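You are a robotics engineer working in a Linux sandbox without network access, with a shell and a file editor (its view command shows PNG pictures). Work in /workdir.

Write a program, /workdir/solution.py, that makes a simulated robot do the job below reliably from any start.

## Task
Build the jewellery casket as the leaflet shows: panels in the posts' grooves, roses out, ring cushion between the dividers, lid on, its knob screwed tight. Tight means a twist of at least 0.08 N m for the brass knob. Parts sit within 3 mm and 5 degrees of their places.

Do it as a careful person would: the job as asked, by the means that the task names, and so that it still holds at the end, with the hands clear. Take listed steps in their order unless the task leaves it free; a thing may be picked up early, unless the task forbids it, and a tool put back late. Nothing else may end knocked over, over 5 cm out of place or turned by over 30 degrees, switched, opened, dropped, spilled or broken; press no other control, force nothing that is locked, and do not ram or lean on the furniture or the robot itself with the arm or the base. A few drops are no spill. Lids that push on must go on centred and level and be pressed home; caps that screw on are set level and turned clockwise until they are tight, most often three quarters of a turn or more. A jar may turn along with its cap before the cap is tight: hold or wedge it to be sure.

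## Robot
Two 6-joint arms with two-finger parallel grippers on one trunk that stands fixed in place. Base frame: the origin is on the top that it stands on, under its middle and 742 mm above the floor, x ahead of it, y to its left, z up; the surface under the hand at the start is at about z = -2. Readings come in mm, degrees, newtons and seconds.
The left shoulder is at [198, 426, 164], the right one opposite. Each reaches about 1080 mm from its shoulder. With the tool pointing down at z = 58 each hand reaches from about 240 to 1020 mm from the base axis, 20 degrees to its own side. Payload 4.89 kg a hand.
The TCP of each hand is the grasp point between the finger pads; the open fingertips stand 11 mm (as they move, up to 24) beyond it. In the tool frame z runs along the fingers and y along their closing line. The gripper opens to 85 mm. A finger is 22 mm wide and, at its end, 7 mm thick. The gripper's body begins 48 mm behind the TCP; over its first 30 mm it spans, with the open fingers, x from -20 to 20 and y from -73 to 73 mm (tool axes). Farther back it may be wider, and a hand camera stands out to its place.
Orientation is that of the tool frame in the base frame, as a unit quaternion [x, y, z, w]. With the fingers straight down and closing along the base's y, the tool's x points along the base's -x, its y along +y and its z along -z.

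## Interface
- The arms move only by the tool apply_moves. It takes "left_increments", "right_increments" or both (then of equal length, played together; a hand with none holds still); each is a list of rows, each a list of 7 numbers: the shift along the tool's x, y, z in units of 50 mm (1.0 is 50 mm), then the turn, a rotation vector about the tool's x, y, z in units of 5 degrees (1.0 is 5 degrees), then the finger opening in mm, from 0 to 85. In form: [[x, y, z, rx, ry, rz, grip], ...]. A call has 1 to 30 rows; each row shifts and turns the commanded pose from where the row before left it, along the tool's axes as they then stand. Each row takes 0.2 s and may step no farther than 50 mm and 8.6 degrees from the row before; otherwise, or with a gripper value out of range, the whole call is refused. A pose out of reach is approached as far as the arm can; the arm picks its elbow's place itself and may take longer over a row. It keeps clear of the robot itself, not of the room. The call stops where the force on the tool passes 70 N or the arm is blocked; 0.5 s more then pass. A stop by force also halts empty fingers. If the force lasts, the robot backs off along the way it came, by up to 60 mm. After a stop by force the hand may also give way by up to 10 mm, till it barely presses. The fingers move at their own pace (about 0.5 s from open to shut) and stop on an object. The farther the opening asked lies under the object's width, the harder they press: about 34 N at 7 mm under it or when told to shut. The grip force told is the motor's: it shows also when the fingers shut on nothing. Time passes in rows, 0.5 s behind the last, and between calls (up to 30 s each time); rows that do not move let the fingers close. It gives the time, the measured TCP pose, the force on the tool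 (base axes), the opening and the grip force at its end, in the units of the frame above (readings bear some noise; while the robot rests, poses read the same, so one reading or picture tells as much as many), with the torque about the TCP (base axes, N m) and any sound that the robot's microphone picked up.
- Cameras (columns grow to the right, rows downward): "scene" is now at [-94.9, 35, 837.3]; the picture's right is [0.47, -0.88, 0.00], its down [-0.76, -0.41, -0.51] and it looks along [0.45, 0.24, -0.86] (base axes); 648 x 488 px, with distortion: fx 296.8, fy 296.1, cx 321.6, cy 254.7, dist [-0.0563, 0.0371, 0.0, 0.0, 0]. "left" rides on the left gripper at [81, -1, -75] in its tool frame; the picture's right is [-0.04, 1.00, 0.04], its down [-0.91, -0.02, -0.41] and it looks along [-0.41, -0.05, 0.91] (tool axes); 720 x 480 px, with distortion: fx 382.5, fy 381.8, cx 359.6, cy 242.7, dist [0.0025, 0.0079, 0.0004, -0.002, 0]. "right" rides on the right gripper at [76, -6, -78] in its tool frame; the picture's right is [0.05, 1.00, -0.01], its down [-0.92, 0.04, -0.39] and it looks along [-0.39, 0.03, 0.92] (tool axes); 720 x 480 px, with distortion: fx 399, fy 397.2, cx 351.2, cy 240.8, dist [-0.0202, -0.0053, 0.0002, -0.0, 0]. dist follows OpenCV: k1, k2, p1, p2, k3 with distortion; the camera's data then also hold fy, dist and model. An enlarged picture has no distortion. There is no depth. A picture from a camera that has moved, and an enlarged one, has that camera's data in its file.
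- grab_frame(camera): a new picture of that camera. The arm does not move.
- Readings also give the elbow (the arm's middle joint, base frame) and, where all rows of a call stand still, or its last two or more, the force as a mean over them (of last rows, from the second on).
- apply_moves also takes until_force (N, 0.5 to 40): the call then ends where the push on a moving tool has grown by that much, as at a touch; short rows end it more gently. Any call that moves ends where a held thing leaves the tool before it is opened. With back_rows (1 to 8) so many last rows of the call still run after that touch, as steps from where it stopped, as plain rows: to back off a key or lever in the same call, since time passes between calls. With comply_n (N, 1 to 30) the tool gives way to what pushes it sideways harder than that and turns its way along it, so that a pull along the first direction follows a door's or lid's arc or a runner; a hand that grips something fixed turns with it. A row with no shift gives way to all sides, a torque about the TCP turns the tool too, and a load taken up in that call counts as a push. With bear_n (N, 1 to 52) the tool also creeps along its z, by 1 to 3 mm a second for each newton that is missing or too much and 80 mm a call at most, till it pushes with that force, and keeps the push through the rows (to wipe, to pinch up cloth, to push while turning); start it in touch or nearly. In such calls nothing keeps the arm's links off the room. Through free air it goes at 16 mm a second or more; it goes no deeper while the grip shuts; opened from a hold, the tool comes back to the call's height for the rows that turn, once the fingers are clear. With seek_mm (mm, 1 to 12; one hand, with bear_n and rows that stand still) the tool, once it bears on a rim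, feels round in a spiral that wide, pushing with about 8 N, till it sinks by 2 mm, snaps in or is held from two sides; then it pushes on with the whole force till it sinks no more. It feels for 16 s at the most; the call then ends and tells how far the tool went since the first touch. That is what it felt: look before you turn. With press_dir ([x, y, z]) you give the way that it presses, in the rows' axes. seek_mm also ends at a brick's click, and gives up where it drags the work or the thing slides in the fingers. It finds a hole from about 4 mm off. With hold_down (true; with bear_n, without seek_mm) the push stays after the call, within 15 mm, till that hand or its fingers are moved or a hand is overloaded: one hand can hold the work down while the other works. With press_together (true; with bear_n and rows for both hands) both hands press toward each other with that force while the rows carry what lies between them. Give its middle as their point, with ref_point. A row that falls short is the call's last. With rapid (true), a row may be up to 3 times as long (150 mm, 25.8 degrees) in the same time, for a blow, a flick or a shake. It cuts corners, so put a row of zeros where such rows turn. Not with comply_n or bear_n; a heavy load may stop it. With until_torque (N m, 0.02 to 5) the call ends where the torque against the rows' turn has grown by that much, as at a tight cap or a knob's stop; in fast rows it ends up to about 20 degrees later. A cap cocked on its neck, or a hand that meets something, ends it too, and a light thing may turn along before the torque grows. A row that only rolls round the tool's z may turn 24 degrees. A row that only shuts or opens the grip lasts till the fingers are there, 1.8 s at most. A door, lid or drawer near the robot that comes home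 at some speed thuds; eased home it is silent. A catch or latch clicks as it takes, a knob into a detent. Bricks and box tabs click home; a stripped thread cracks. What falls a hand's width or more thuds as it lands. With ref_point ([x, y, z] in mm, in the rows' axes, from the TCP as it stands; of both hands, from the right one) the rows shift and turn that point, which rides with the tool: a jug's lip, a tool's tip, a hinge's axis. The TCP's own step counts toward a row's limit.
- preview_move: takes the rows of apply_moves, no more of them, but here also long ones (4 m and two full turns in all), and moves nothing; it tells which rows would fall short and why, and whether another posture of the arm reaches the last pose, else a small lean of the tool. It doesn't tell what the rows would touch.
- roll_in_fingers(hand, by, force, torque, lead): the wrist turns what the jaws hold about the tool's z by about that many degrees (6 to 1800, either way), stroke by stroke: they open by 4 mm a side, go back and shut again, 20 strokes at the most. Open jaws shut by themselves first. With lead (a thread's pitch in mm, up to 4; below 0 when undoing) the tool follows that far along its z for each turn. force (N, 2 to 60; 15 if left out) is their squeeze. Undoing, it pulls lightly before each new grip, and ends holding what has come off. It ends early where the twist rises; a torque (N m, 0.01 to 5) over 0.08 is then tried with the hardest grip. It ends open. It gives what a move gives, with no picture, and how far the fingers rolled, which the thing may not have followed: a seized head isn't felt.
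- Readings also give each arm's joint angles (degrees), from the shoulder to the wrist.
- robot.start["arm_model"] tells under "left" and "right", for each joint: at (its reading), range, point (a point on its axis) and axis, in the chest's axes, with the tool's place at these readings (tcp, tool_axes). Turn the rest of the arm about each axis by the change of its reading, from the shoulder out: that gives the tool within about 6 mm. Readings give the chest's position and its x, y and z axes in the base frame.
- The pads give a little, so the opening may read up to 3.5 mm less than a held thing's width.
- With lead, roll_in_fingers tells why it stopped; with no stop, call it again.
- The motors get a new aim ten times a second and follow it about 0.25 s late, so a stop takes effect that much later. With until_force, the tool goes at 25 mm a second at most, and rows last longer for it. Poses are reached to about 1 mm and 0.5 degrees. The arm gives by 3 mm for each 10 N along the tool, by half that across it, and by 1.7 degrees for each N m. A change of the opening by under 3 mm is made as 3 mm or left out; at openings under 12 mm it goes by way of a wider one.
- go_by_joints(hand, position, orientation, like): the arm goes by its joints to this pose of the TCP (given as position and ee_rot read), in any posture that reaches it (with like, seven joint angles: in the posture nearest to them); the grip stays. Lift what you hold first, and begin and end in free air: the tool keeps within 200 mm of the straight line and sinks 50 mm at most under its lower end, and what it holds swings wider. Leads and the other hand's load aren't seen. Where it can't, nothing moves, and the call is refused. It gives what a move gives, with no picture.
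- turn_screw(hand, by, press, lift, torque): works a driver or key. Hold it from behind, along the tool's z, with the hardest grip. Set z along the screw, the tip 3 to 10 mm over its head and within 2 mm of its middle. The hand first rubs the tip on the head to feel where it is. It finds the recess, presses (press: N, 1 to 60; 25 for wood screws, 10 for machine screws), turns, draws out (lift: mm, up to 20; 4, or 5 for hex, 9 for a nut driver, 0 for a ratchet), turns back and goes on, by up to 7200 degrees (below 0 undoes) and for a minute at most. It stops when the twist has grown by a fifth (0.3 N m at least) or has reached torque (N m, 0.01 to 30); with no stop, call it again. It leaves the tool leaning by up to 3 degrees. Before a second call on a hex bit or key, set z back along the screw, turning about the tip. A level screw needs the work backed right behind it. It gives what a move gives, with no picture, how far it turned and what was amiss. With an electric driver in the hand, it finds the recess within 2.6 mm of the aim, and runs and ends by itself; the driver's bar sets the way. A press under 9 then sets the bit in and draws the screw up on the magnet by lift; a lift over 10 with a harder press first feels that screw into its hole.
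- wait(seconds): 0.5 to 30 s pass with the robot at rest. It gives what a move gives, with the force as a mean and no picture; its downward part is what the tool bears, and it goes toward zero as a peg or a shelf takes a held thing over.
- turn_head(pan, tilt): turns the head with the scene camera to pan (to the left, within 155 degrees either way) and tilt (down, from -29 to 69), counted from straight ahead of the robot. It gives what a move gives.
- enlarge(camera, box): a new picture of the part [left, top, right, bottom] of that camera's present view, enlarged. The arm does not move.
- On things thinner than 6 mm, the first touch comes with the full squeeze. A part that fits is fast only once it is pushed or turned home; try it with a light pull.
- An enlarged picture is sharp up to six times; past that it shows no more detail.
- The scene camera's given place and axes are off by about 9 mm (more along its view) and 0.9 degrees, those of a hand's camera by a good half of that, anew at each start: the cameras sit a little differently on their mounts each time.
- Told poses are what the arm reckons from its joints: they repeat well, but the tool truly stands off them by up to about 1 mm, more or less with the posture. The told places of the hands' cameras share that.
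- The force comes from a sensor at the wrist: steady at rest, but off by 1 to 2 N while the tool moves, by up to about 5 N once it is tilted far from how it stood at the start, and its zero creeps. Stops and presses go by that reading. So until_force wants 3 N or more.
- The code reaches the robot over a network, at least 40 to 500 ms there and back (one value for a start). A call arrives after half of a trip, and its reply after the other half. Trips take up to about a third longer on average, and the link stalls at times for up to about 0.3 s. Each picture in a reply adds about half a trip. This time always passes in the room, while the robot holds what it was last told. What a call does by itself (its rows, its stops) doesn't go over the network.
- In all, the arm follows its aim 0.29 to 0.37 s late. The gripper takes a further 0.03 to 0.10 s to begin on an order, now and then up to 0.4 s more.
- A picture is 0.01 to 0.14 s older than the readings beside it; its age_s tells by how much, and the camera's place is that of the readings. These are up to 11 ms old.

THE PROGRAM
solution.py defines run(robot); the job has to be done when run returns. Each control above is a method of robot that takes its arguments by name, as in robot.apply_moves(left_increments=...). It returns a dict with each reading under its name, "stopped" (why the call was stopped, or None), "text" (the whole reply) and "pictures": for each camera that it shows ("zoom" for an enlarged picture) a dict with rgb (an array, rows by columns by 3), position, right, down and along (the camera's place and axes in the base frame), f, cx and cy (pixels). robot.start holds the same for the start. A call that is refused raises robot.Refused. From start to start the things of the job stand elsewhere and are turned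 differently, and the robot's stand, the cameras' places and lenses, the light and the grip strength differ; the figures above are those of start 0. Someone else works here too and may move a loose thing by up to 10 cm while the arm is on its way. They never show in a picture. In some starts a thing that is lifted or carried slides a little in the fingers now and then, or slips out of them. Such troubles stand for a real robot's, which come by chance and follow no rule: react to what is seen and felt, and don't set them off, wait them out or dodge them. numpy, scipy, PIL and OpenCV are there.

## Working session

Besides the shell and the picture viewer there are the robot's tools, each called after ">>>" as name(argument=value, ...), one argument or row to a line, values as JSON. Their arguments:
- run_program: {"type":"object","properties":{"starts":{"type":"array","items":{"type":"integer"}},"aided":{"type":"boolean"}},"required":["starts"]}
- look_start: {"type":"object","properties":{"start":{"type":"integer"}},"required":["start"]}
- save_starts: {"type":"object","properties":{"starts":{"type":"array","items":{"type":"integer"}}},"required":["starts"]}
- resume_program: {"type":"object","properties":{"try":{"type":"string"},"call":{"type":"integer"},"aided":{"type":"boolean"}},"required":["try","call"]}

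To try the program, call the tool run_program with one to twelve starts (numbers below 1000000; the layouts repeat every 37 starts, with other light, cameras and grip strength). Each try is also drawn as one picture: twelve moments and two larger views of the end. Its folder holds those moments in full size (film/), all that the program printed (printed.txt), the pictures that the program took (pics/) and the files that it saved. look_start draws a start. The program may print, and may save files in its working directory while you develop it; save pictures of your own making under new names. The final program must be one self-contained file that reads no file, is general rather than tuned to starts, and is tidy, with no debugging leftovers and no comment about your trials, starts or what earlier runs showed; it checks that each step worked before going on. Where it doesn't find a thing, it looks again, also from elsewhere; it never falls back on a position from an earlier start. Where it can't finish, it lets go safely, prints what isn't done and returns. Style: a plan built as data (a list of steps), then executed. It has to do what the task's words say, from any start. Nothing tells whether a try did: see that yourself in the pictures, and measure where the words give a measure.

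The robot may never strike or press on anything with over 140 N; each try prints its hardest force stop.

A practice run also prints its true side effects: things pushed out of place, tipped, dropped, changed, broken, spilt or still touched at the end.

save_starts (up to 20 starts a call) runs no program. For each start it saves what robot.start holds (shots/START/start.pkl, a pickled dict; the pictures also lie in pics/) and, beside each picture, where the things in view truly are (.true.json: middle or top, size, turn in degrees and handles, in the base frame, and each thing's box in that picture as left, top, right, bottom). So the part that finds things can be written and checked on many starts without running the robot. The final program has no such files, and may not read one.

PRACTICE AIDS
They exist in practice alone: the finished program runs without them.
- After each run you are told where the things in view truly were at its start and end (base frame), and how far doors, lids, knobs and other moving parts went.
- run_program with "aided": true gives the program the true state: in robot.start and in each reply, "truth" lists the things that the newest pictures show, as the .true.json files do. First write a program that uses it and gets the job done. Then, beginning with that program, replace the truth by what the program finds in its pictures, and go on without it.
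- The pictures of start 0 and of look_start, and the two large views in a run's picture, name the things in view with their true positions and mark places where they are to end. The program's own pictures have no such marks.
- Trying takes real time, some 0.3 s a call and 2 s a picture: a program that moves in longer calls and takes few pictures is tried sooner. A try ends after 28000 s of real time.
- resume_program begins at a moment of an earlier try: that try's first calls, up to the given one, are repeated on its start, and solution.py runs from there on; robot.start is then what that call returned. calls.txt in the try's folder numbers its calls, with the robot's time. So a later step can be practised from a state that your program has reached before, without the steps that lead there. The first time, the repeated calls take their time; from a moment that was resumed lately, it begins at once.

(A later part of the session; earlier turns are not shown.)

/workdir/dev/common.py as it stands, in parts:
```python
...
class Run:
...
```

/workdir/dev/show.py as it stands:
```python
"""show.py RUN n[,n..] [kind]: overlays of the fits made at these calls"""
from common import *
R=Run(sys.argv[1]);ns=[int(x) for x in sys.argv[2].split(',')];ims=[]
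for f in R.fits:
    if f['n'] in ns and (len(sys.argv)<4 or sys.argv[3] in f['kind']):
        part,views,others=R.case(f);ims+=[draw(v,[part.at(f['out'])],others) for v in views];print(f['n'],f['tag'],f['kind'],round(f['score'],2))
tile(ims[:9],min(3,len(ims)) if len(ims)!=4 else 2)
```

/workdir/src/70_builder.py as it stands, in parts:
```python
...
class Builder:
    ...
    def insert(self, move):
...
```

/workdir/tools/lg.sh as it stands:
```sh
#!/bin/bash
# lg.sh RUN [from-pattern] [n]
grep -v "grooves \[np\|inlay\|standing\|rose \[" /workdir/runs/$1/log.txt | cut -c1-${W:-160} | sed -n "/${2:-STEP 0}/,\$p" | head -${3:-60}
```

>>> run_program(
  starts=[0,2,3,4,5,6,8,10],
)

```text
start 0: the program ran to its end; ended at 344 s after 260 calls; force stops 0; side effects: none; picture: runs/010_start0/film.png
truly, at the start (base frame, mm): corner post middle [342.0, 489.0, 38.0], turned 52.0 degrees; corner post middle [330.0, 432.0, 39.0], turned 60.0 degrees; corner post middle [297.0, 392.0, 39.0], turned -129.0 degrees; corner post middle [265.0, 352.0, 39.0], turned -30.0 degrees; long rose panel middle [597.0, 463.0, 32.0], turned 50.0 degrees; long rose panel middle [646.0, 444.0, 32.0], turned 61.0 degrees; short rose panel middle [496.0, 534.0, 32.0], turned 55.0 degrees; short rose panel middle [457.0, 583.0, 32.0], turned 51.0 degrees; divider middle [557.0, 508.0, 24.0], turned 51.0 degrees; divider middle [486.0, 566.0, 24.0], turned 51.0 degrees; ring cushion middle [197.0, 246.0, 22.0], turned 62.0 degrees; casket lid middle [303.0, 126.0, 28.0], turned 51.0 degrees; brass knob middle [158.0, 167.0, 20.0], turned 116.0 degrees; casket leaflet middle [625.0, 180.0, 131.0], turned -128.0 degrees; casket plinth middle [425.0, 321.0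, 19.0], turned -129.0 degrees; yellow shorts middle [189.0, -118.0, 31.0], its own corners (two of the hem, then the upper outer ends) [[149.0, -153.0, -1.0], [244.0, -224.0, 0.0], [323.0, -148.0, 2.0], [224.0, -33.0, 1.0]], the middle of its top edge [260.0, -155.0, 0.0], 18% lying open
truly, at the end (base frame, mm): corner post middle [329.0, 296.0, 44.0], turned -39.0 degrees; corner post middle [409.0, 231.0, 44.0], turned 50.0 degrees; corner post middle [429.0, 419.0, 44.0], turned -129.0 degrees; corner post middle [534.0, 331.0, 28.0], turned -39.0 degrees; long rose panel middle [613.0, 448.0, 20.0], turned 50.0 degrees; long rose panel middle [669.0, 433.0, 7.0], turned 51.0 degrees; short rose panel middle [509.0, 524.0, 20.0], turned 51.0 degrees; short rose panel middle [470.0, 570.0, 28.0], turned 50.0 degrees; divider middle [552.0, 512.0, 24.0], turned 50.0 degrees; ring cushion middle [195.0, 248.0, 22.0], turned 64.0 degrees; casket lid middle [298.0, 129.0, 28.0], turned 50.0 degrees; brass knob middle [155.0, 169.0, 20.0], turned 116.0 degrees; casket plinth middle [419.0, 325.0, 19.0], turned -129.0 degrees; casket leaflet middle [625.0, 180.0, 131.0], turned -128.0 degrees; blue work board middle [390.0, 349.0, 9.0], turned -130.0 degrees
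stand the posts in the plinth: the hand fell short of its aim
stand the posts in the plinth: the hand fell short of its aim
stand the posts in the plinth: the hand fell short of its aim
Not done: stand the posts in the plinth; slide the long panels into the grooves, roses out; slide the short panels into the grooves, roses out; stand the dividers in the lining; lay the ring cushion between the dividers; put the lid on; screw the knob tight; take the hand clear

start 2: the program ran to its end; ended at 989 s after 686 calls; force stops 0; side effects: the hand isn't clear of casket cushion; picture: runs/010_start2/film.png
truly, at the start (base frame, mm): corner post middle [410.0, 531.0, 37.0], turned -133.0 degrees; corner post middle [345.0, 414.0, 38.0], turned -133.0 degrees; corner post middle [312.0, 378.0, 38.0], turned 47.0 degrees; corner post middle [234.0, 300.0, 37.0], turned 41.0 degrees; long rose panel middle [596.0, 442.0, 32.0], turned 47.0 degrees; long rose panel middle [627.0, 413.0, 32.0], turned 47.0 degrees; short rose panel middle [469.0, 560.0, 32.0], turned 11.0 degrees; short rose panel middle [501.0, 531.0, 32.0], turned 47.0 degrees; divider middle [532.0, 501.0, 24.0], turned 47.0 degrees; divider middle [569.0, 456.0, 24.0], turned 47.0 degrees; ring cushion middle [191.0, 256.0, 22.0], turned -110.0 degrees; casket lid middle [300.0, 134.0, 28.0], turned 39.0 degrees; brass knob middle [157.0, 184.0, 21.0], turned 36.0 degrees; casket leaflet middle [648.0, 197.0, 132.0], turned -132.0 degrees; casket plinth middle [428.0, 303.0, 20.0], turned -133.0 degrees; yellow shorts middle [165.0, -122.0, 33.0], its own corners (two of the hem, then the upper outer ends) [[124.0, -154.0, 1.0], [213.0, -230.0, 1.0], [297.0, -161.0, 3.0],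 [206.0, -39.0, 3.0]], the middle of its top edge [234.0, -163.0, 1.0], 18% lying open
truly, at the end (base frame, mm): corner post middle [515.0, 324.0, 43.0], turned 138.0 degrees; corner post middle [413.0, 215.0, 43.0], turned 48.0 degrees; corner post middle [341.0, 281.0, 43.0], turned -43.0 degrees; long rose panel middle [465.0, 270.0, 49.0], turned 47.0 degrees; short rose panel middle [480.0, 358.0, 49.0], turned 137.0 degrees; short rose panel middle [377.0, 248.0, 49.0], turned -43.0 degrees; divider middle [414.0, 288.0, 41.0], turned -43.0 degrees; divider middle [442.0, 318.0, 41.0], turned -43.0 degrees; ring cushion middle [191.0, 256.0, 22.0], turned -110.0 degrees; casket lid middle [300.0, 134.0, 28.0], turned 39.0 degrees; brass knob middle [157.0, 184.0, 21.0], turned 36.0 degrees; blue work board middle [401.0, 328.0, 10.0], turned -133.0 degrees; casket plinth middle [429.0, 303.0, 20.0], turned -133.0 degrees; yellow shorts middle [165.0, -122.0, 33.0], its own corners (two of the hem, then the upper outer ends) [[124.0, -154.0, 1.0], [213.0, -230.0, 1.0], [297.0, -161.0, 3.0], [206.0, -39.0, 3.0]], the middle of its top edge [234.0, -163.0, 1.0], 18% lying open
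lay the ring cushion between the dividers: the hand fell short of its aim
lay the ring cushion between the dividers: the hand fell short of its aim
lay the ring cushion between the dividers: the hand fell short of its aim
Not done: lay the ring cushion between the dividers; put the lid on; screw the knob tight; take the hand clear

start 3: the program ran to its end; ended at 632 s after 447 calls; force stops 0; side effects: none; picture: runs/010_start3/film.png
truly, at the start (base frame, mm): corner post middle [415.0, 496.0, 36.0], turned -41.0 degrees; corner post middle [333.0, 401.0, 37.0], turned -134.0 degrees; corner post middle [299.0, 366.0, 37.0], turned -134.0 degrees; corner post middle [265.0, 331.0, 37.0], turned -134.0 degrees; long rose panel middle [583.0, 424.0, 30.0], turned -134.0 degrees; long rose panel middle [614.0, 393.0, 30.0], turned 46.0 degrees; short rose panel middle [491.0, 514.0, 30.0], turned 74.0 degrees; short rose panel middle [552.0, 454.0, 30.0], turned 46.0 degrees; divider middle [460.0, 544.0, 23.0], turned 46.0 degrees; divider middle [538.0, 474.0, 23.0], turned 55.0 degrees; ring cushion middle [181.0, 254.0, 21.0], turned -39.0 degrees; casket lid middle [285.0, 122.0, 26.0], turned 53.0 degrees; brass knob middle [160.0, 165.0, 19.0], turned -69.0 degrees; casket leaflet middle [558.0, 104.0, 131.0], turned -135.0 degrees; casket plinth middle [413.0, 288.0, 18.0], turned -134.0 degrees; blue work board middle [386.0, 315.0, 9.0], turned -134.0 degrees
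truly, at the end (base frame, mm): corner post middle [325.0, 269.0, 41.0], turned -45.0 degrees; corner post middle [500.0, 307.0, 41.0], turned 136.0 degrees; corner post middle [431.0, 376.0, 41.0], turned -134.0 degrees; corner post middle [395.0, 201.0, 41.0], turned 45.0 degrees; long rose panel middle [378.0, 323.0, 47.0], turned -135.0 degrees; long rose panel middle [447.0, 254.0, 47.0], turned 46.0 degrees; short rose panel middle [491.0, 514.0, 30.0], turned 74.0 degrees; short rose panel middle [552.0, 454.0, 30.0], turned 46.0 degrees; divider middle [538.0, 474.0, 23.0], turned 55.0 degrees; ring cushion middle [181.0, 254.0, 21.0], turned -39.0 degrees; casket lid middle [285.0, 122.0, 26.0], turned 53.0 degrees; brass knob middle [160.0, 165.0, 19.0], turned -69.0 degrees; casket leaflet middle [558.0, 104.0, 131.0], turned -135.0 degrees; casket plinth middle [413.0, 288.0, 18.0], turned -134.0 degrees; blue work board middle [386.0, 315.0, 9.0], turned -134.0 degrees
slide the long panels into the grooves, roses out: the long panel does not sit right
slide the long panels into the grooves, roses out: no long panel is to be seen
slide the long panels into the grooves, roses out: no long panel is to be seen
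Not done: slide the long panels into the grooves, roses out; slide the short panels into the grooves, roses out; stand the dividers in the lining; lay the ring cushion between the dividers; put the lid on; screw the knob tight; take the hand clear

start 4: the program ran to its end; ended at 359 s after 290 calls; force stops 0; side effects: the hand isn't clear of casket post; picture: runs/010_start4/film.png
truly, at the start (base frame, mm): corner post middle [333.0, 437.0, 35.0], turned 43.0 degrees; corner post middle [248.0, 346.0, 35.0], turned 140.0 degrees; corner post middle [215.0, 316.0, 35.0], turned 140.0 degrees; corner post middle [172.0, 268.0, 35.0], turned -151.0 degrees; long rose panel middle [528.0, 355.0, 29.0], turned 43.0 degrees; long rose panel middle [575.0, 312.0, 29.0], turned 53.0 degrees; short rose panel middle [499.0, 386.0, 29.0], turned -175.0 degrees; short rose panel middle [441.0, 449.0, 29.0], turned 80.0 degrees; divider middle [412.0, 481.0, 22.0], turned 43.0 degrees; divider middle [470.0, 418.0, 22.0], turned 43.0 degrees; ring cushion middle [152.0, 173.0, 20.0], turned 76.0 degrees; casket lid middle [222.0, 72.0, 26.0], turned 40.0 degrees; brass knob middle [52.0, 144.0, 18.0], turned -178.0 degrees; casket leaflet middle [481.0, 24.0, 130.0], turned -135.0 degrees; casket plinth middle [352.0, 229.0, 17.0], turned -137.0 degrees; blue work board middle [326.0, 257.0, 8.0], turned -137.0 degrees
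truly, at the end (base frame, mm): corner post middle [264.0, 214.0, 41.0], turned -47.0 degrees; corner post middle [248.0, 346.0, 35.0], turned 140.0 degrees; corner post middle [215.0, 316.0, 35.0], turned 140.0 degrees; corner post middle [172.0, 268.0, 35.0], turned -151.0 degrees; long rose panel middle [528.0, 355.0, 29.0], turned 43.0 degrees; long rose panel middle [575.0, 312.0, 29.0], turned 53.0 degrees; short rose panel middle [499.0, 386.0, 29.0], turned -175.0 degrees; short rose panel middle [441.0, 449.0, 29.0], turned 80.0 degrees; divider middle [470.0, 418.0, 22.0], turned 43.0 degrees; ring cushion middle [152.0, 173.0, 20.0], turned 76.0 degrees; casket lid middle [222.0, 72.0, 26.0], turned 40.0 degrees; brass knob middle [52.0, 144.0, 18.0], turned -178.0 degrees; blue work board middle [326.0, 257.0, 8.0], turned -137.0 degrees; casket plinth middle [352.0, 229.0, 17.0], turned -137.0 degrees; casket leaflet middle [481.0, 24.0, 130.0], turned -135.0 degrees
stand the posts in the plinth: the hand fell short of its aim
stand the posts in the plinth: the hand fell short of its aim
stand the posts in the plinth: the hand fell short of its aim
Not done: stand the posts in the plinth; slide the long panels into the grooves, roses out; slide the short panels into the grooves, roses out; stand the dividers in the lining; lay the ring cushion between the dividers; put the lid on; screw the knob tight; take the hand clear

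start 5: the program ran to its end; ended at 916 s after 612 calls; force stops 0; side effects: casket long is still touched; picture: runs/010_start5/film.png
truly, at the start (base frame, mm): corner post middle [415.0, 459.0, 36.0], turned -139.0 degrees; corner post middle [378.0, 427.0, 36.0], turned -139.0 degrees; corner post middle [331.0, 416.0, 35.0], turned 128.0 degrees; corner post middle [301.0, 313.0, 35.0], turned -103.0 degrees; long rose panel middle [627.0, 405.0, 29.0], turned 46.0 degrees; long rose panel middle [656.0, 399.0, 29.0], turned 41.0 degrees; short rose panel middle [543.0, 528.0, 29.0], turned -139.0 degrees; short rose panel middle [540.0, 557.0, 29.0], turned -144.0 degrees; divider middle [600.0, 463.0, 22.0], turned -138.0 degrees; divider middle [571.0, 495.0, 22.0], turned -139.0 degrees; ring cushion middle [216.0, 283.0, 20.0], turned -77.0 degrees; casket lid middle [315.0, 141.0, 26.0], turned -79.0 degrees; brass knob middle [143.0, 209.0, 18.0], turned 38.0 degrees; casket leaflet middle [636.0, 146.0, 130.0], turned -138.0 degrees; casket plinth middle [449.0, 310.0, 17.0], turned -139.0 degrees; blue work board middle [425.0, 338.0, 8.0], turned -139.0 degrees
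truly, at the end (base frame, mm): corner post middle [426.0, 225.0, 41.0], turned 42.0 degrees; corner post middle [473.0, 396.0, 41.0], turned -139.0 degrees; corner post middle [362.0, 297.0, 41.0], turned -49.0 degrees; long rose panel middle [482.0, 274.0, 97.0], turned 42.0 degrees; long rose panel middle [481.0, 274.0, 46.0], turned 42.0 degrees; short rose panel middle [543.0, 528.0, 29.0], turned -139.0 degrees; short rose panel middle [540.0, 557.0, 29.0], turned -144.0 degrees; divider middle [600.0, 463.0, 22.0], turned -138.0 degrees; divider middle [571.0, 495.0, 22.0], turned -139.0 degrees; ring cushion middle [216.0, 283.0, 20.0], turned -77.0 degrees; casket lid middle [315.0, 141.0, 26.0], turned -79.0 degrees; brass knob middle [143.0, 209.0, 18.0], turned 38.0 degrees; casket plinth middle [450.0, 310.0, 17.0], turned -138.0 degrees; blue work board middle [425.0, 338.0, 8.0], turned -139.0 degrees; casket leaflet middle [636.0, 146.0, 130.0], turned -138.0 degrees
slide the long panels into the grooves, roses out: the long panel does not sit right
slide the long panels into the grooves, roses out: the long panel does not find its seat
slide the long panels into the grooves, roses out: the long panel does not find its seat
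Not done: slide the long panels into the grooves, roses out; slide the short panels into the grooves, roses out; stand the dividers in the lining; lay the ring cushion between the dividers; put the lid on; screw the knob tight; take the hand clear

start 6: the program ran to its end; ended at 529 s after 434 calls; force stops 0; side effects: the hand isn't clear of casket post; picture: runs/010_start6/film.png
truly, at the start (base frame, mm): corner post middle [347.0, 411.0, 35.0], turned 51.0 degrees; corner post middle [315.0, 372.0, 35.0], turned -129.0 degrees; corner post middle [283.0, 333.0, 35.0], turned -120.0 degrees; corner post middle [259.0, 263.0, 34.0], turned 85.0 degrees; long rose panel middle [583.0, 405.0, 28.0], turned 43.0 degrees; long rose panel middle [606.0, 391.0, 28.0], turned 51.0 degrees; short rose panel middle [436.0, 538.0, 28.0], turned -99.0 degrees; short rose panel middle [468.0, 504.0, 28.0], turned 51.0 degrees; divider middle [502.0, 476.0, 21.0], turned 51.0 degrees; divider middle [537.0, 447.0, 21.0], turned 78.0 degrees; ring cushion middle [212.0, 186.0, 19.0], turned 126.0 degrees; casket lid middle [289.0, 72.0, 25.0], turned 51.0 degrees; brass knob middle [101.0, 117.0, 17.0], turned -138.0 degrees; hair slide box middle [624.0, 843.0, 3.0], turned -117.0 degrees; casket leaflet middle [545.0, 64.0, 128.0], turned -129.0 degrees; earring box middle [528.0, 892.0, 4.0], turned 176.0 degrees
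truly, at the end (base frame, mm): corner post middle [351.0, 355.0, 34.0], turned 22.0 degrees; corner post middle [417.0, 355.0, 40.0], turned -129.0 degrees; corner post middle [496.0, 291.0, 40.0], turned 141.0 degrees; corner post middle [398.0, 171.0, 40.0], turned 51.0 degrees; long rose panel middle [583.0, 405.0, 28.0], turned 43.0 degrees; long rose panel middle [606.0, 391.0, 28.0], turned 51.0 degrees; short rose panel middle [436.0, 538.0, 28.0], turned -99.0 degrees; divider middle [502.0, 475.0, 21.0], turned 51.0 degrees; divider middle [537.0, 447.0, 21.0], turned 78.0 degrees; ring cushion middle [212.0, 186.0, 19.0], turned 126.0 degrees; casket lid middle [289.0, 72.0, 25.0], turned 51.0 degrees; brass knob middle [101.0, 117.0, 17.0], turned -138.0 degrees; blue work board middle [378.0, 288.0, 6.0], turned -129.0 degrees; casket plinth middle [407.0, 263.0, 16.0], turned -129.0 degrees; casket leaflet middle [545.0, 64.0, 128.0], turned -129.0 degrees
stand the posts in the plinth: the post does not go home
stand the posts in the plinth: the post does not go home
stand the posts in the plinth: the arm stopped: stopped in row 12 (left hand): the held thing left the tool; the commanded pose is now the measured one
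Not done: stand the posts in the plinth; slide the long panels into the grooves, roses out; slide the short panels into the grooves, roses out; stand the dividers in the lining; lay the ring cushion between the dividers; put the lid on; screw the knob tight; take the hand clear

start 8: the program ran to its end; ended at 521 s after 440 calls; force stops 0; side effects: none; picture: runs/010_start8/film.png
truly, at the start (base frame, mm): corner post middle [321.0, 402.0, 37.0], turned -98.0 degrees; corner post middle [281.0, 339.0, 38.0], turned -148.0 degrees; corner post middle [245.0, 307.0, 38.0], turned 32.0 degrees; corner post middle [209.0, 275.0, 38.0], turned 41.0 degrees; long rose panel middle [534.0, 321.0, 31.0], turned 45.0 degrees; long rose panel middle [558.0, 283.0, 31.0], turned 45.0 degrees; short rose panel middle [449.0, 412.0, 31.0], turned 48.0 degrees; short rose panel middle [501.0, 374.0, 31.0], turned 41.0 degrees; divider middle [406.0, 469.0, 24.0], turned -173.0 degrees; divider middle [493.0, 400.0, 24.0], turned -132.0 degrees; ring cushion middle [139.0, 171.0, 22.0], turned 37.0 degrees; casket lid middle [219.0, 63.0, 28.0], turned 36.0 degrees; brass knob middle [78.0, 131.0, 20.0], turned -139.0 degrees; casket leaflet middle [518.0, 53.0, 132.0], turned -135.0 degrees; casket plinth middle [351.0, 222.0, 19.0], turned -139.0 degrees; blue work board middle [327.0, 250.0, 10.0], turned -139.0 degrees
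truly, at the end (base frame, mm): corner post middle [440.0, 236.0, 42.0], turned 132.0 degrees; corner post middle [375.0, 308.0, 42.0], turned -138.0 degrees; corner post middle [329.0, 138.0, 42.0], turned 41.0 degrees; corner post middle [265.0, 209.0, 42.0], turned -49.0 degrees; long rose panel middle [385.0, 187.0, 48.0], turned 42.0 degrees; long rose panel middle [558.0, 283.0, 31.0], turned 45.0 degrees; short rose panel middle [449.0, 412.0, 31.0], turned 48.0 degrees; short rose panel middle [501.0, 374.0, 31.0], turned 41.0 degrees; divider middle [406.0, 469.0, 24.0], turned -173.0 degrees; ring cushion middle [139.0, 171.0, 22.0], turned 37.0 degrees; casket lid middle [219.0, 63.0, 28.0], turned 36.0 degrees; brass knob middle [78.0, 131.0, 20.0], turned -139.0 degrees; casket plinth middle [352.0, 223.0, 19.0], turned -138.0 degrees; blue work board middle [327.0, 250.0, 10.0], turned -139.0 degrees; casket leaflet middle [518.0, 53.0, 132.0], turned -135.0 degrees
truly, parts that move: pink mailer right inner wall turns from 90 (shut) to 0 (open) degrees: 0 at the start, 0 to 0 on the way, 0 at the end
slide the long panels into the grooves, roses out: the long panel does not sit right
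slide the long panels into the grooves, roses out: the long panel is not where it was thought to be
slide the long panels into the grooves, roses out: the long panel is not where it was thought to be
Not done: slide the long panels into the grooves, roses out; slide the short panels into the grooves, roses out; stand the dividers in the lining; lay the ring cushion between the dividers; put the lid on; screw the knob tight; take the hand clear

start 10: the program ran to its end; ended at 564 s after 372 calls; force stops 0; side effects: casket board was pushed out of place; picture: runs/010_start10/film.png
truly, at the start (base frame, mm): corner post middle [393.0, 389.0, 36.0], turned 40.0 degrees; corner post middle [355.0, 356.0, 36.0], turned 31.0 degrees; corner post middle [316.0, 324.0, 36.0], turned 33.0 degrees; corner post middle [253.0, 278.0, 35.0], turned 175.0 degrees; long rose panel middle [616.0, 354.0, 29.0], turned 40.0 degrees; long rose panel middle [653.0, 307.0, 29.0], turned 39.0 degrees; short rose panel middle [529.0, 457.0, 29.0], turned -113.0 degrees; short rose panel middle [499.0, 501.0, 29.0], turned -128.0 degrees; divider middle [587.0, 389.0, 21.0], turned -173.0 degrees; divider middle [558.0, 423.0, 21.0], turned 40.0 degrees; ring cushion middle [192.0, 171.0, 19.0], turned 43.0 degrees; casket lid middle [281.0, 64.0, 25.0], turned 35.0 degrees; brass knob middle [108.0, 157.0, 17.0], turned 98.0 degrees; casket leaflet middle [565.0, 50.0, 128.0], turned -140.0 degrees; casket plinth middle [426.0, 232.0, 16.0], turned -140.0 degrees; blue work board middle [401.0, 262.0, 7.0], turned -140.0 degrees
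truly, at the end (base frame, mm): corner post middle [443.0, 240.0, 41.0], turned -139.0 degrees; corner post middle [334.0, 223.0, 35.0], turned 4.0 degrees; corner post middle [391.0, 62.0, 41.0], turned 41.0 degrees; corner post middle [509.0, 163.0, 41.0], turned 131.0 degrees; long rose panel middle [605.0, 275.0, 29.0], turned 40.0 degrees; long rose panel middle [673.0, 215.0, 20.0], turned 40.0 degrees; short rose panel middle [527.0, 373.0, 24.0], turned -105.0 degrees; short rose panel middle [488.0, 421.0, 29.0], turned -127.0 degrees; divider middle [576.0, 303.0, 17.0], turned -176.0 degrees; divider middle [548.0, 342.0, 21.0], turned 41.0 degrees; ring cushion middle [184.0, 85.0, 19.0], turned 44.0 degrees; casket lid middle [273.0, -18.0, 25.0], turned 36.0 degrees; brass knob middle [93.0, 83.0, 16.0], turned 73.0 degrees; casket leaflet middle [581.0, 14.0, 128.0], turned -140.0 degrees; casket plinth middle [417.0, 151.0, 16.0], turned -139.0 degrees; blue work board middle [391.0, 181.0, 7.0], turned -139.0 degrees
stand the posts in the plinth: the post is not where it was thought to be
stand the posts in the plinth: the plinth is not where it was thought to be
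stand the posts in the plinth: no post is to be seen
Not done: stand the posts in the plinth; slide the long panels into the grooves, roses out; slide the short panels into the grooves, roses out; stand the dividers in the lining; lay the ring cushion between the dividers; put the lid on; screw the knob tight; take the hand clear
```

```bash
cd /workdir; for s in 0 4 2; do echo "#### $s"; grep -n -B7 -A1 "TROUBLE" runs/010_start$s/log.txt | cut -c1-170 | head -16; done; echo "### 10"; W=150 tools/lg.sh 010_start10 "STEP 1" 400 | grep -v "hold \|lifted\|opened\|gripped\|settle" | head -80
```

```text
#### 0
126-[251 323] settle 4 0.56 [ 0.05 -0.06 -1.25 -0.14 -0.15  0.16]
127-[252 327] feel 7.6 of 6.9 False 3.5 [ 5.5 -6.4 14.6] [ 0.04 -0.37  0.02] [-1.43 -0.14  0.1  -0.37]
128-[252 327] PECK [0. 0.] [0. 0.] False [-1.43  0.35 -3.87]
129-[253 329] feel 4.5 of 5.2 False 3.0 [ 5.5 -7.4 14.8] [ 0.04 -0.37  0.  ] [-0.23 -0.02  0.25 -0.11]
130-[254 332] feel 8.4 of 8.7 False 5.0 [ 3.5 -7.8 17.4] [ 0.05 -0.3  -0.03] [ 0.66  0.07 -0.18  0.27]
131-[254 332] home? left -3.71 18.0
132-[255 334] opened 26.7 [ 0.2 -0.1 -0.2]
133:[256 336] TROUBLE the hand fell short of its aim
134-[257 338] opened 36.0 [ 0.   0.1 -0.8]
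135:[258 340] TROUBLE the hand fell short of its aim
136-[259 342] opened 45.0 [-0.1  0.  -1.1]
137:[260 344] TROUBLE the hand fell short of its aim
#### 4
69-[137 176] ==== STEP 2 post
70-[137 176] MOVE post (247.7 345.9 5.6 yaw 140.1 tilt 0.1) pitch 15 cost 2.6 (439.0 244.2 10.5 yaw 132.6 tilt 0.0) True
71-[145 186] measure plinth 0.81 0.52 [ 0.22 -0.22  0.01 -0.    0.   -0.02] (350.8 229.3 5.5 yaw -137.4 tilt 0.0)
72-[145 186] fitting -0.0 0.0 -0.0 [-0. -0. -0. -0.  0.  0.  0.  0.]
73-[153 196] measure post 0.87 0.84 [ 0.41 -0.19 -0.06  0.06 -0.    0.06] (247.5 346.3 5.4 yaw 140.1 tilt 0.1)
74-[156 200] settle 2 0.93 [ 0.67 -0.18 -0.09 -0.95 -0.38 -1.62]
75-[157 204] feel 0.0 of 32.3 False 4.0 [ 0.7  1.4 -0.1] [ 0.09  0.24 -0.  ] [ 8.99 -0.18 -0.37 -1.52]
76:[157 204] TROUBLE the hand fell short of its aim
77-[158 205] opened 42.0 [ 0.3  0.9 -0.3]
--
99-[204 248] ==== STEP 3 post
100-[204 248] MOVE post (247.7 346.0 5.5 yaw 139.5 tilt 0.1) pitch 15 cost 2.5 (438.7 244.2 10.5 yaw 132.6 tilt 0.0) True
101-[212 264] measure plinth 0.81 0.57 [-0.24  0.15  0.02 -0.    0.    0.03] (351.1 229.4 5.5 yaw -137.4 tilt 0.0)
102-[212 264] fitting 0.0 0.0 0.0 [ 0.  0.  0.  0. -0. -0.  0.  0.]
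103-[220 274] measure post 0.91 0.88 [ 0.24  0.02  0.07 -0.    0.02  0.54] (247.5 346.1 5.5 yaw 140.1 tilt 0.0)
104-[223 278] settle 2 0.89 [ 1.    0.62 -4.12 -0.52  0.08 -0.63]
#### 2
288-[547 819] measure divider 0.77 0.73 [ 0.18  0.24  0.    0.01  0.   -0.02] (442.4 318.6 26.0 yaw 137.1 tilt 0.6)
289-[547 819] measure long panel 0.70 0.48 [-0.12 -0.01 -0.03  0.05  0.02  0.2 ] (464.3 269.7 25.5 yaw -133.4 tilt 1.2)
290-[547 819] measure long panel 0.83 0.53 [-0.37  0.18  0.01  0.07 -0.    0.02] (392.1 336.8 25.6 yaw 46.9 tilt 0.3)
291-[547 819] fitting 0.739 -0.326 0.005 [ 1.01  0.41  0.71  0.82 -0.09  0.13 -0.66 -0.68]
292-[555 830] measure cushion 0.70 0.65 [-0.38  0.12  0.11 -0.01  0.03 -0.11] (191.3 256.5 7.9 yaw -110.3 tilt 0.0)
293-[557 834] settle 1 0.10 [-0.12  0.04  0.47  0.21  0.23  0.26]
294-[558 838] feel 12.8 of 31.5 False 4.0 [-0.3  0.4 -0.3] [ 0.05 -0.02 -0.02] [ 2.37  0.12 -0.17 -0.37]
295:[558 838] TROUBLE the hand fell short of its aim
296-[559 839] opened 58.0 [-0.4  0.2 -0.6]
--
305-[611 895] measure divider 0.81 0.79 [ 0.23  0.03  0.    0.01  0.   -0.04] (442.2 318.7 26.0 yaw 137.1 tilt 0.5)
306-[611 895] measure long panel 0.73 0.54 [ 0.13 -0.09 -0.03  0.02  0.04 -0.02] (464.2 269.7 25.4 yaw -133.5 tilt 1.2)
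307-[611 895] measure long panel 0.84 0.58 [ 0.13  0.14  0.    0.04 -0.02  0.02] (392.1 337.0 25.6 yaw 46.9 tilt 0.4)
308-[611 895] fitting 0.731 -0.435 -0.01 [ 0.97  0.47  0.71  0.78 -0.2   0.04 -0.79 -0.79]
309-[619 906] measure cushion 0.67 0.63 [-0.24  0.04  0.08 -0.01  0.02 -0.09] (191.1 256.3 7.9 yaw -110.3 tilt 0.0)
310-[621 910] settle 1 0.47 [ 0.17 -0.26  0.28  0.02 -0.09  0.25]
### 10
[94 131] ==== STEP 1 post
[94 131] MOVE post (253.2 278.0 3.3 yaw 175.1 tilt 0.2) pitch 0 cost 1.1 (519.4 243.1 9.8 yaw 130.0 tilt 0.0) True
[102 154] measure plinth 0.83 0.70 [ 0.37 -0.54  0.01 -0.    0.01  0.13] (426.3 231.9 4.6 yaw -139.9 tilt 0.0)
[102 154] fitting 0.0 0.0 0.0 [0. 0. 0. 0. 0. 0. 0. 0.]
[110 164] measure post 0.88 0.86 [ 0.    0.23 -0.27 -0.02  0.07  0.4 ] (253.2 277.8 4.3 yaw 175.5 tilt 0.1)
[113 173] feel 32.4 of 32.2 False 4.0 [0.5 0.2 0.2] [-0.06  0.03 -0.02] [ 0.02 -0.25  0.27  0.18]
[117 177] measure post 0.82 0.82 [ 0.11 -0.12 -0.07 -0.13  0.2   0.5 ] (253.4 277.7 20.0 yaw 175.7 tilt 0.2)
[121 183] measure post 0.91 0.91 [ 0.16 -0.19 -0.04 -0.23 -0.15  0.09] (519.3 244.7 44.3 yaw 130.3 tilt 0.4)
[124 192] feel 5.9 of 5.7 False 3.5 [0.8 0.2 0.4] [-0.02 -0.03 -0.  ] [-0.17 -0.1   0.07 -0.2 ]
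[124 192] PECK [0. 0.] [0. 0.] False [-0.01 -0.09 -3.39]
[125 194] feel 5.3 of 5.4 False 3.0 [ 0.7 -0.1 -0.2] [-0.06  0.06 -0.  ] [-0.63  0.3   0.29  0.27]
[126 196] feel 3.7 of 8.1 True 5.0 [ 0.5 -0.1  0.6] [-0.05  0.04 -0.01] [-0.3   0.28  0.29  0.27]
[126 196] home? left 0.39 17.5
[136 210] measure post 0.91 0.87 [-0.47 -0.12  0.58  0.05  0.16 -1.05] (519.1 243.2 10.4 yaw 129.1 tilt 0.2)
[136 210] INSPECT post [-0.47 -0.12  0.58  0.05  0.16 -1.05]
[136 210] ==== STEP 2 post
[136 210] MOVE post (316.4 323.9 4.8 yaw 33.0 tilt 0.2) pitch 0 cost 1.5 (399.2 142.8 9.8 yaw 40.1 tilt 0.0) True
[144 222] measure plinth 0.82 0.81 [-0.39  0.35 -0.02  0.    0.   -0.13] (426.8 231.9 4.6 yaw -140.0 tilt 0.0)
[144 222] fitting 0.0 0.0 -0.0 [0. 0. 0. 0. 0. 0. 0. 0.]
[152 234] measure post 0.88 0.86 [ 0.05 -0.51  0.22 -0.06 -0.04 -1.  ] (316.7 323.5 4.8 yaw 32.0 tilt 0.1)
[155 242] feel 33.2 of 32.3 False 4.0 [ 0.1  0.2 -0.2] [-0.02 -0.02  0.  ] [ 0.34  0.3  -0.33 -0.19]
[159 246] measure post 0.86 0.86 [-0.35 -0.26  0.09 -0.22 -0.25 -0.09] (316.0 323.6 21.2 yaw 32.1 tilt 0.4)
[163 252] measure post 0.89 0.89 [-0.08 -0.02  0.08 -0.02  0.06 -0.02] (399.1 142.8 44.5 yaw 39.8 tilt 0.3)
[167 262] feel 6.5 of 6.0 False 3.5 [-0.6 -0.3  0.5] [-0.03 -0.06  0.  ] [-0.41 -0.05  0.07 -0.4 ]
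[167 262] PECK [0. 0.] [0. 0.] False [-0.34  0.16 -3.69]
[168 264] feel 5.4 of 5.1 False 3.0 [0.1 0.  0.2] [-0.02 -0.03 -0.03] [0.35 0.59 0.07 0.11]
[169 266] feel 3.6 of 7.7 True 5.0 [0.3 0.1 0.5] [ 0.01 -0.06 -0.02] [ 0.28  0.01 -0.19  0.11]
[169 266] home? left 0.10 17.5
[179 280] measure post 0.94 0.93 [ 1.28 -0.27  0.73 -0.1   0.08 -0.2 ] (400.7 143.4 10.5 yaw 39.8 tilt 0.1)
[179 280] INSPECT post [ 1.28 -0.27  0.73 -0.1   0.08 -0.2 ]
[179 280] ==== STEP 3 post
[179 280] MOVE post (393.9 389.1 4.8 yaw 40.7 tilt 0.4) pitch 0 cost 1.7 (454.0 321.0 9.8 yaw -140.0 tilt 0.0) True
[187 290] measure plinth 0.86 0.81 [-0.27 -0.16  0.01  0.    0.    0.28] (426.9 232.2 4.6 yaw -139.7 tilt 0.0)
[187 290] fitting 0.0 -0.0 0.0 [ 0.  0.  0.  0. -0. -0. -0. -0.]
[195 302] measure post 0.84 0.81 [ 0.05 -0.3   0.22 -0.01 -0.06 -1.07] (394.1 388.9 4.8 yaw 39.6 tilt 0.1)
[198 310] feel 30.8 of 31.8 False 4.0 [0.3 0.  0. ] [ 0.03 -0.02 -0.01] [0.14 0.36 0.45 0.19]
[202 314] measure post 0.90 0.90 [-0.78 -0.61  0.03 -0.56 -0.26 -0.16] (393.4 388.0 20.1 yaw 39.2 tilt 0.6)
[207 328] measure post 0.91 0.91 [-0.17  0.09  0.05  0.04  0.5   0.12] (454.4 321.9 44.9 yaw -139.4 tilt 0.5)
[211 338] feel 5.1 of 5.6 False 3.5 [0.7 0.  0.1] [-0.06  0.   -0.  ] [ 0.01  0.14 -0.09  0.06]
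[211 338] PECK [0. 0.] [0. 0.] False [-0.1  -0.43 -2.71]
[212 340] feel 6.3 of 6.1 False 3.0 [0.2 0.1 0.5] [-0.01  0.   -0.02] [-0.65 -0.01  0.11  0.06]
[213 343] feel 3.7 of 7.8 True 5.0 [0.  0.2 0.4] [-0.03 -0.06  0.  ] [ 0.44 -0.35 -0.12 -0.41]
[213 343] home? left 0.07 17.5
[223 356] measure post 0.91 0.91 [ 0.42  0.71  0.56  0.15 -0.15  0.39] (453.9 320.6 10.4 yaw -139.3 tilt 0.2)
[223 356] INSPECT post [ 0.42  0.71  0.56  0.15 -0.15  0.39]
[223 356] ==== STEP 4 post
[223 356] MOVE post (355.2 356.5 4.8 yaw 31.4 tilt 0.2) pitch 0 cost 1.9 (334.5 220.4 9.8 yaw -49.7 tilt 0.0) True
[231 366] measure plinth 0.80 0.55 [-0.12  0.65  0.03  0.01  0.01 -0.05] (427.4 231.8 4.6 yaw -139.8 tilt 0.0)
[231 366] fitting -0.0 0.0 0.0 [-0. -0. -0. -0.  0.  0. -0. -0.]
[239 376] measure post 0.88 0.87 [ 0.22 -0.13  0.22 -0.06 -0.09 -1.14] (355.5 356.5 4.8 yaw 30.3 tilt 0.1)
[242 384] feel 32.7 of 32.4 False 4.0 [ 0.5 -0.1  0.3] [-0.03  0.07 -0.01] [-0.61 -0.05  0.06  0.02]
[246 388] measure post 0.92 0.92 [ 0.39  0.03 -0.05 -0.27  0.37  0.07] (355.1 356.2 17.1 yaw 30.8 tilt 0.4)
[250 396] measure post 0.39 0.39 [-0.33 -1.39 -0.04  0.16 -0.13 -0.  ] (333.4 219.9 46.2 yaw -49.8 tilt 0.5)
[258 414] feel 5.8 of 5.5 False 3.5 [0.1 0.  0. ] [0. 0. 0.] [-0.35  0.13  0.15 -0.06]
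[258 414] PECK [0. 0.] [0. 0.] False [ 0.18 -0.12 -3.46]
[259 415] feel 5.2 of 5.3 False 3.0 [ 0.6  0.1 -0.3] [0.05 0.02 0.02] [ 0.36  1.    0.15 -0.06]
[260 418] feel 5.2 of 8.1 True 5.0 [0.2 0.1 0.4] [ 0.04  0.   -0.01] [-0.06 -0.52 -0.07 -0.06]
[260 418] home? left -1.09 24.5
[270 432] measure post 0.24 0.23 [-4.24  0.92 -5.79  2.49  5.45  5.47] (332.9 223.9 4.0 yaw -44.2 tilt 6.0)
[270 432] TROUBLE the post is not where it was thought to be
[317 489] lid match 0.767
[317 489] lid (273.4 -17.8 14.4 yaw 35.8 tilt 0.2) 0.928
[317 489] survey ['lid', 'cushion', 'post', 'long panel', 'short panel']
[317 489] ==== STEP 5 post
[317 489] MOVE post (391.8 61.1 9.5 yaw -49.3 tilt 0.4) pitch 0 cost 1.8 (335.0 220.1 9.8 yaw -49.8 tilt 0.0) True
[325 508] measure plinth 0.06 0.02 [-1.4   0.27  0.    0.   -0.    0.19] (428.7 232.5 4.6 yaw -139.6 tilt 0.0)
[325 508] TROUBLE the plinth is not where it was thought to be
[372 563] lid match 0.768
[372 563] lid (273.3 -17.8 14.4 yaw 35.8 tilt 0.2) 0.921
[372 563] survey ['lid', 'cushion', 'long panel', 'short panel']
[372 563] ==== STEP 6 post
[372 563] TROUBLE no post is to be seen
```

```bash
cd /workdir && grep -n "^\[24[3-9] \|^\[25[0-9] \|^\[26[01] " runs/010_start10/log.txt | cut -c1-190; echo; grep "^\[23[0-9] \|^\[24[0-9] \|^\[25[0-2] " runs/010_start0/log.txt | cut -c1-190; cat > tools/calls.py <<'EOF'
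"""calls.py RUN from to: brief list of calls"""
import sys;sys.path.insert(0,'/workdir/dev')
from common import *
R=Run(sys.argv[1])
for n in range(int(sys.argv[2]),int(sys.argv[3])+1):
    _,name,kw,r=R.rec[n]
    if isinstance(r,str): print(n,name,'REFUSED',r);continue
    if 'left_position' in r and name not in('grab_frame','enlarge','preview_move'):
        print(n,name[:5],len(kw.get('left_increments',[])),'t%.0f'%r['time'],r['left_position'],np.round(r['left_joint angles']).astype(int),r['left_ft_force'],r['left_gripper_width'],(r['stopped'] or '')[:60])
    if len(sys.argv)>4: print('   ',r.get('text','')[:int(sys.argv[4])])
EOF
python tools/calls.py 010_start10 243 250; python tools/calls.py 010_start0 238 256; cd dev; python show.py 010_start10 246,250; cp ../view/a.png ../view/b.png
```

```text
124:[243 386] gripped 17.5 [-0.3  0.3  0.5] [-0.61 -0.05  0.16 -0.17  0.06  0.02]
125:[244 388] lifted 17.5 [  1.7  -1.3 -11.3]
126:[246 388] measure post 0.92 0.92 [ 0.39  0.03 -0.05 -0.27  0.37  0.07] (355.1 356.2 17.1 yaw 30.8 tilt 0.4)
127:[246 388] hold [-0.19  0.32 -0.11  0.27  0.31 -0.07] loose 0.86 [-0.57  0.25  0.21  0.15  0.58 -0.31]
128:[250 396] measure post 0.39 0.39 [-0.33 -1.39 -0.04  0.16 -0.13 -0.  ] (333.4 219.9 46.2 yaw -49.8 tilt 0.5)
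129:[250 396] hold [ 0.28 -1.24 -0.07  0.11  0.19 -0.07] loose 0.41 [ 16.05   1.17 -12.2   -1.08  -3.8    1.33]
130:[257 410] settle 7 0.65 [-0.15 -0.09  0.17 -0.22 -0.01 -0.06]
131:[258 414] feel 5.8 of 5.5 False 3.5 [0.1 0.  0. ] [0. 0. 0.] [-0.35  0.13  0.15 -0.06]
132:[258 414] PECK [0. 0.] [0. 0.] False [ 0.18 -0.12 -3.46]
133:[259 415] feel 5.2 of 5.3 False 3.0 [ 0.6  0.1 -0.3] [0.05 0.02 0.02] [ 0.36  1.    0.15 -0.06]
134:[260 418] feel 5.2 of 8.1 True 5.0 [0.2 0.1 0.4] [ 0.04  0.   -0.01] [-0.06 -0.52 -0.07 -0.06]
135:[260 418] home? left -1.09 24.5
136:[261 420] opened 34.0 [0.1 0.1 0.2]

[235 293] measure post 0.86 0.85 [ 0.44 -0.28  0.22 -0.04 -0.01 -1.11] (264.7 351.9 7.1 yaw -30.1 tilt 0.0)
[237 297] settle 1 0.36 [ 0.27 -0.02  0.16  0.   -0.08 -0.04]
[238 300] feel 31.3 of 31.8 False 4.0 [-0.3  0.3 -0.3] [-0.01  0.05  0.  ] [-0.25  0.23 -0.08 -0.04]
[239 302] gripped 18.0 [0.5 1.1 0. ] [-0.19 -0.04 -0.58  0.11 -0.11 -0.05]
[240 304] lifted 18.0 [  2.3  -1.  -12.8]
[242 304] measure post 0.81 0.81 [-0.33 -0.04  0.01 -0.08 -0.1  -0.08] (263.9 351.4 19.2 yaw -30.8 tilt 0.1)
[242 304] hold [-0.24 -0.05  0.63 -0.07  0.22  0.09] loose 0.83 [-1.38  0.03  1.39  0.38  1.24  1.15]
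[247 316] measure post 0.42 0.42 [-0.69  0.17  0.02 -0.67  0.13  0.03] (516.1 350.3 49.5 yaw 140.9 tilt 0.8)
[247 316] hold [-0.78 -0.95  0.69 -0.74  0.09  0.15] loose 0.56 [-11.52  -1.42  13.    -0.5   10.04   4.92]
[251 323] settle 4 0.56 [ 0.05 -0.06 -1.25 -0.14 -0.15  0.16]
[252 327] feel 7.6 of 6.9 False 3.5 [ 5.5 -6.4 14.6] [ 0.04 -0.37  0.02] [-1.43 -0.14  0.1  -0.37]
[252 327] PECK [0. 0.] [0. 0.] False [-1.43  0.35 -3.87]
243 apply 3 t386 [355.9, 356.8, 66.5] [-14 -16   0 148 132  90  16] [-0.3, 0.3, 0.5] 17.5 
244 apply 6 t388 [355.1, 356.4, 78.8] [-14 -18   0 147 129  90  17] [1.7, -1.3, -11.3] 17.5 
248 apply 26 t396 [334.2, 220.6, 108.2] [ 13 -15   0 140 126  90 -37] [0.2, 0.4, 0.1] 24.5 
238 apply 13 t300 [266.0, 350.9, 70.1] [-12 -31   0 153 116  96 138] [-0.3, 0.3, -0.3] 34.1 
239 apply 3 t302 [266.2, 351.1, 70.2] [-12 -31   0 153 116  96 138] [0.5, 1.1, 0.0] 18.0 
240 apply 6 t304 [265.3, 350.6, 82.2] [-12 -33   0 152 113  96 138] [2.3, -1.0, -12.8] 18.0 
244 apply 30 t311 [407.2, 341.6, 113.1] [-11 -13   0 138 125  88  29] [-0.5, 0.0, -0.5] 18.0 
245 apply 23 t316 [513.8, 352.2, 112.5] [-12   0   0 128 134  83 -51] [-0.6, 0.1, -0.6] 18.0 
248 apply 4 t318 [517.0, 351.8, 98.8] [-13   2   0 129 137  82 -52] [4.5, -5.5, 16.1] 18.0 
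249 apply 4 t320 [514.8, 351.5, 93.7] [-12   3   0 130 137  83 -51] [4.2, -5.9, 15.5] 18.0 
250 apply 4 t321 [514.1, 351.9, 92.6] [-12   3   0 130 137  83 -51] [4.4, -6.4, 15.8] 18.0 
251 apply 4 t323 [513.9, 352.3, 92.1] [-12   3   0 130 137  83 -51] [4.0, -5.4, 15.5] 18.0 
252 apply 18 t327 [515.2, 351.1, 84.5] [-12   4   0 130 138  83 -51] [5.5, -6.4, 14.6] 18.0 
253 apply 3 t329 [514.2, 352.1, 80.0] [-12   4   0 130 139  83 -51] [5.5, -7.4, 14.8] 18.0 
254 apply 11 t332 [513.6, 352.7, 71.6] [-12   5   0 131 141  83 -52] [3.5, -7.8, 17.4] 18.0 
255 apply 3 t334 [513.3, 352.9, 71.4] [-12   5   0 131 141  83 -52] [0.2, -0.1, -0.2] 26.7 
256 apply 8 t336 [512.2, 353.4, 109.2] [-12   1   0 128 133  84 -51] [-0.2, 0.0, -0.8] 26.7 
246 pick.check_hold post 0.86
246 check_hold.measure post 0.92
250 insert.check_hold post 0.41
250 check_hold.measure post 0.39
```

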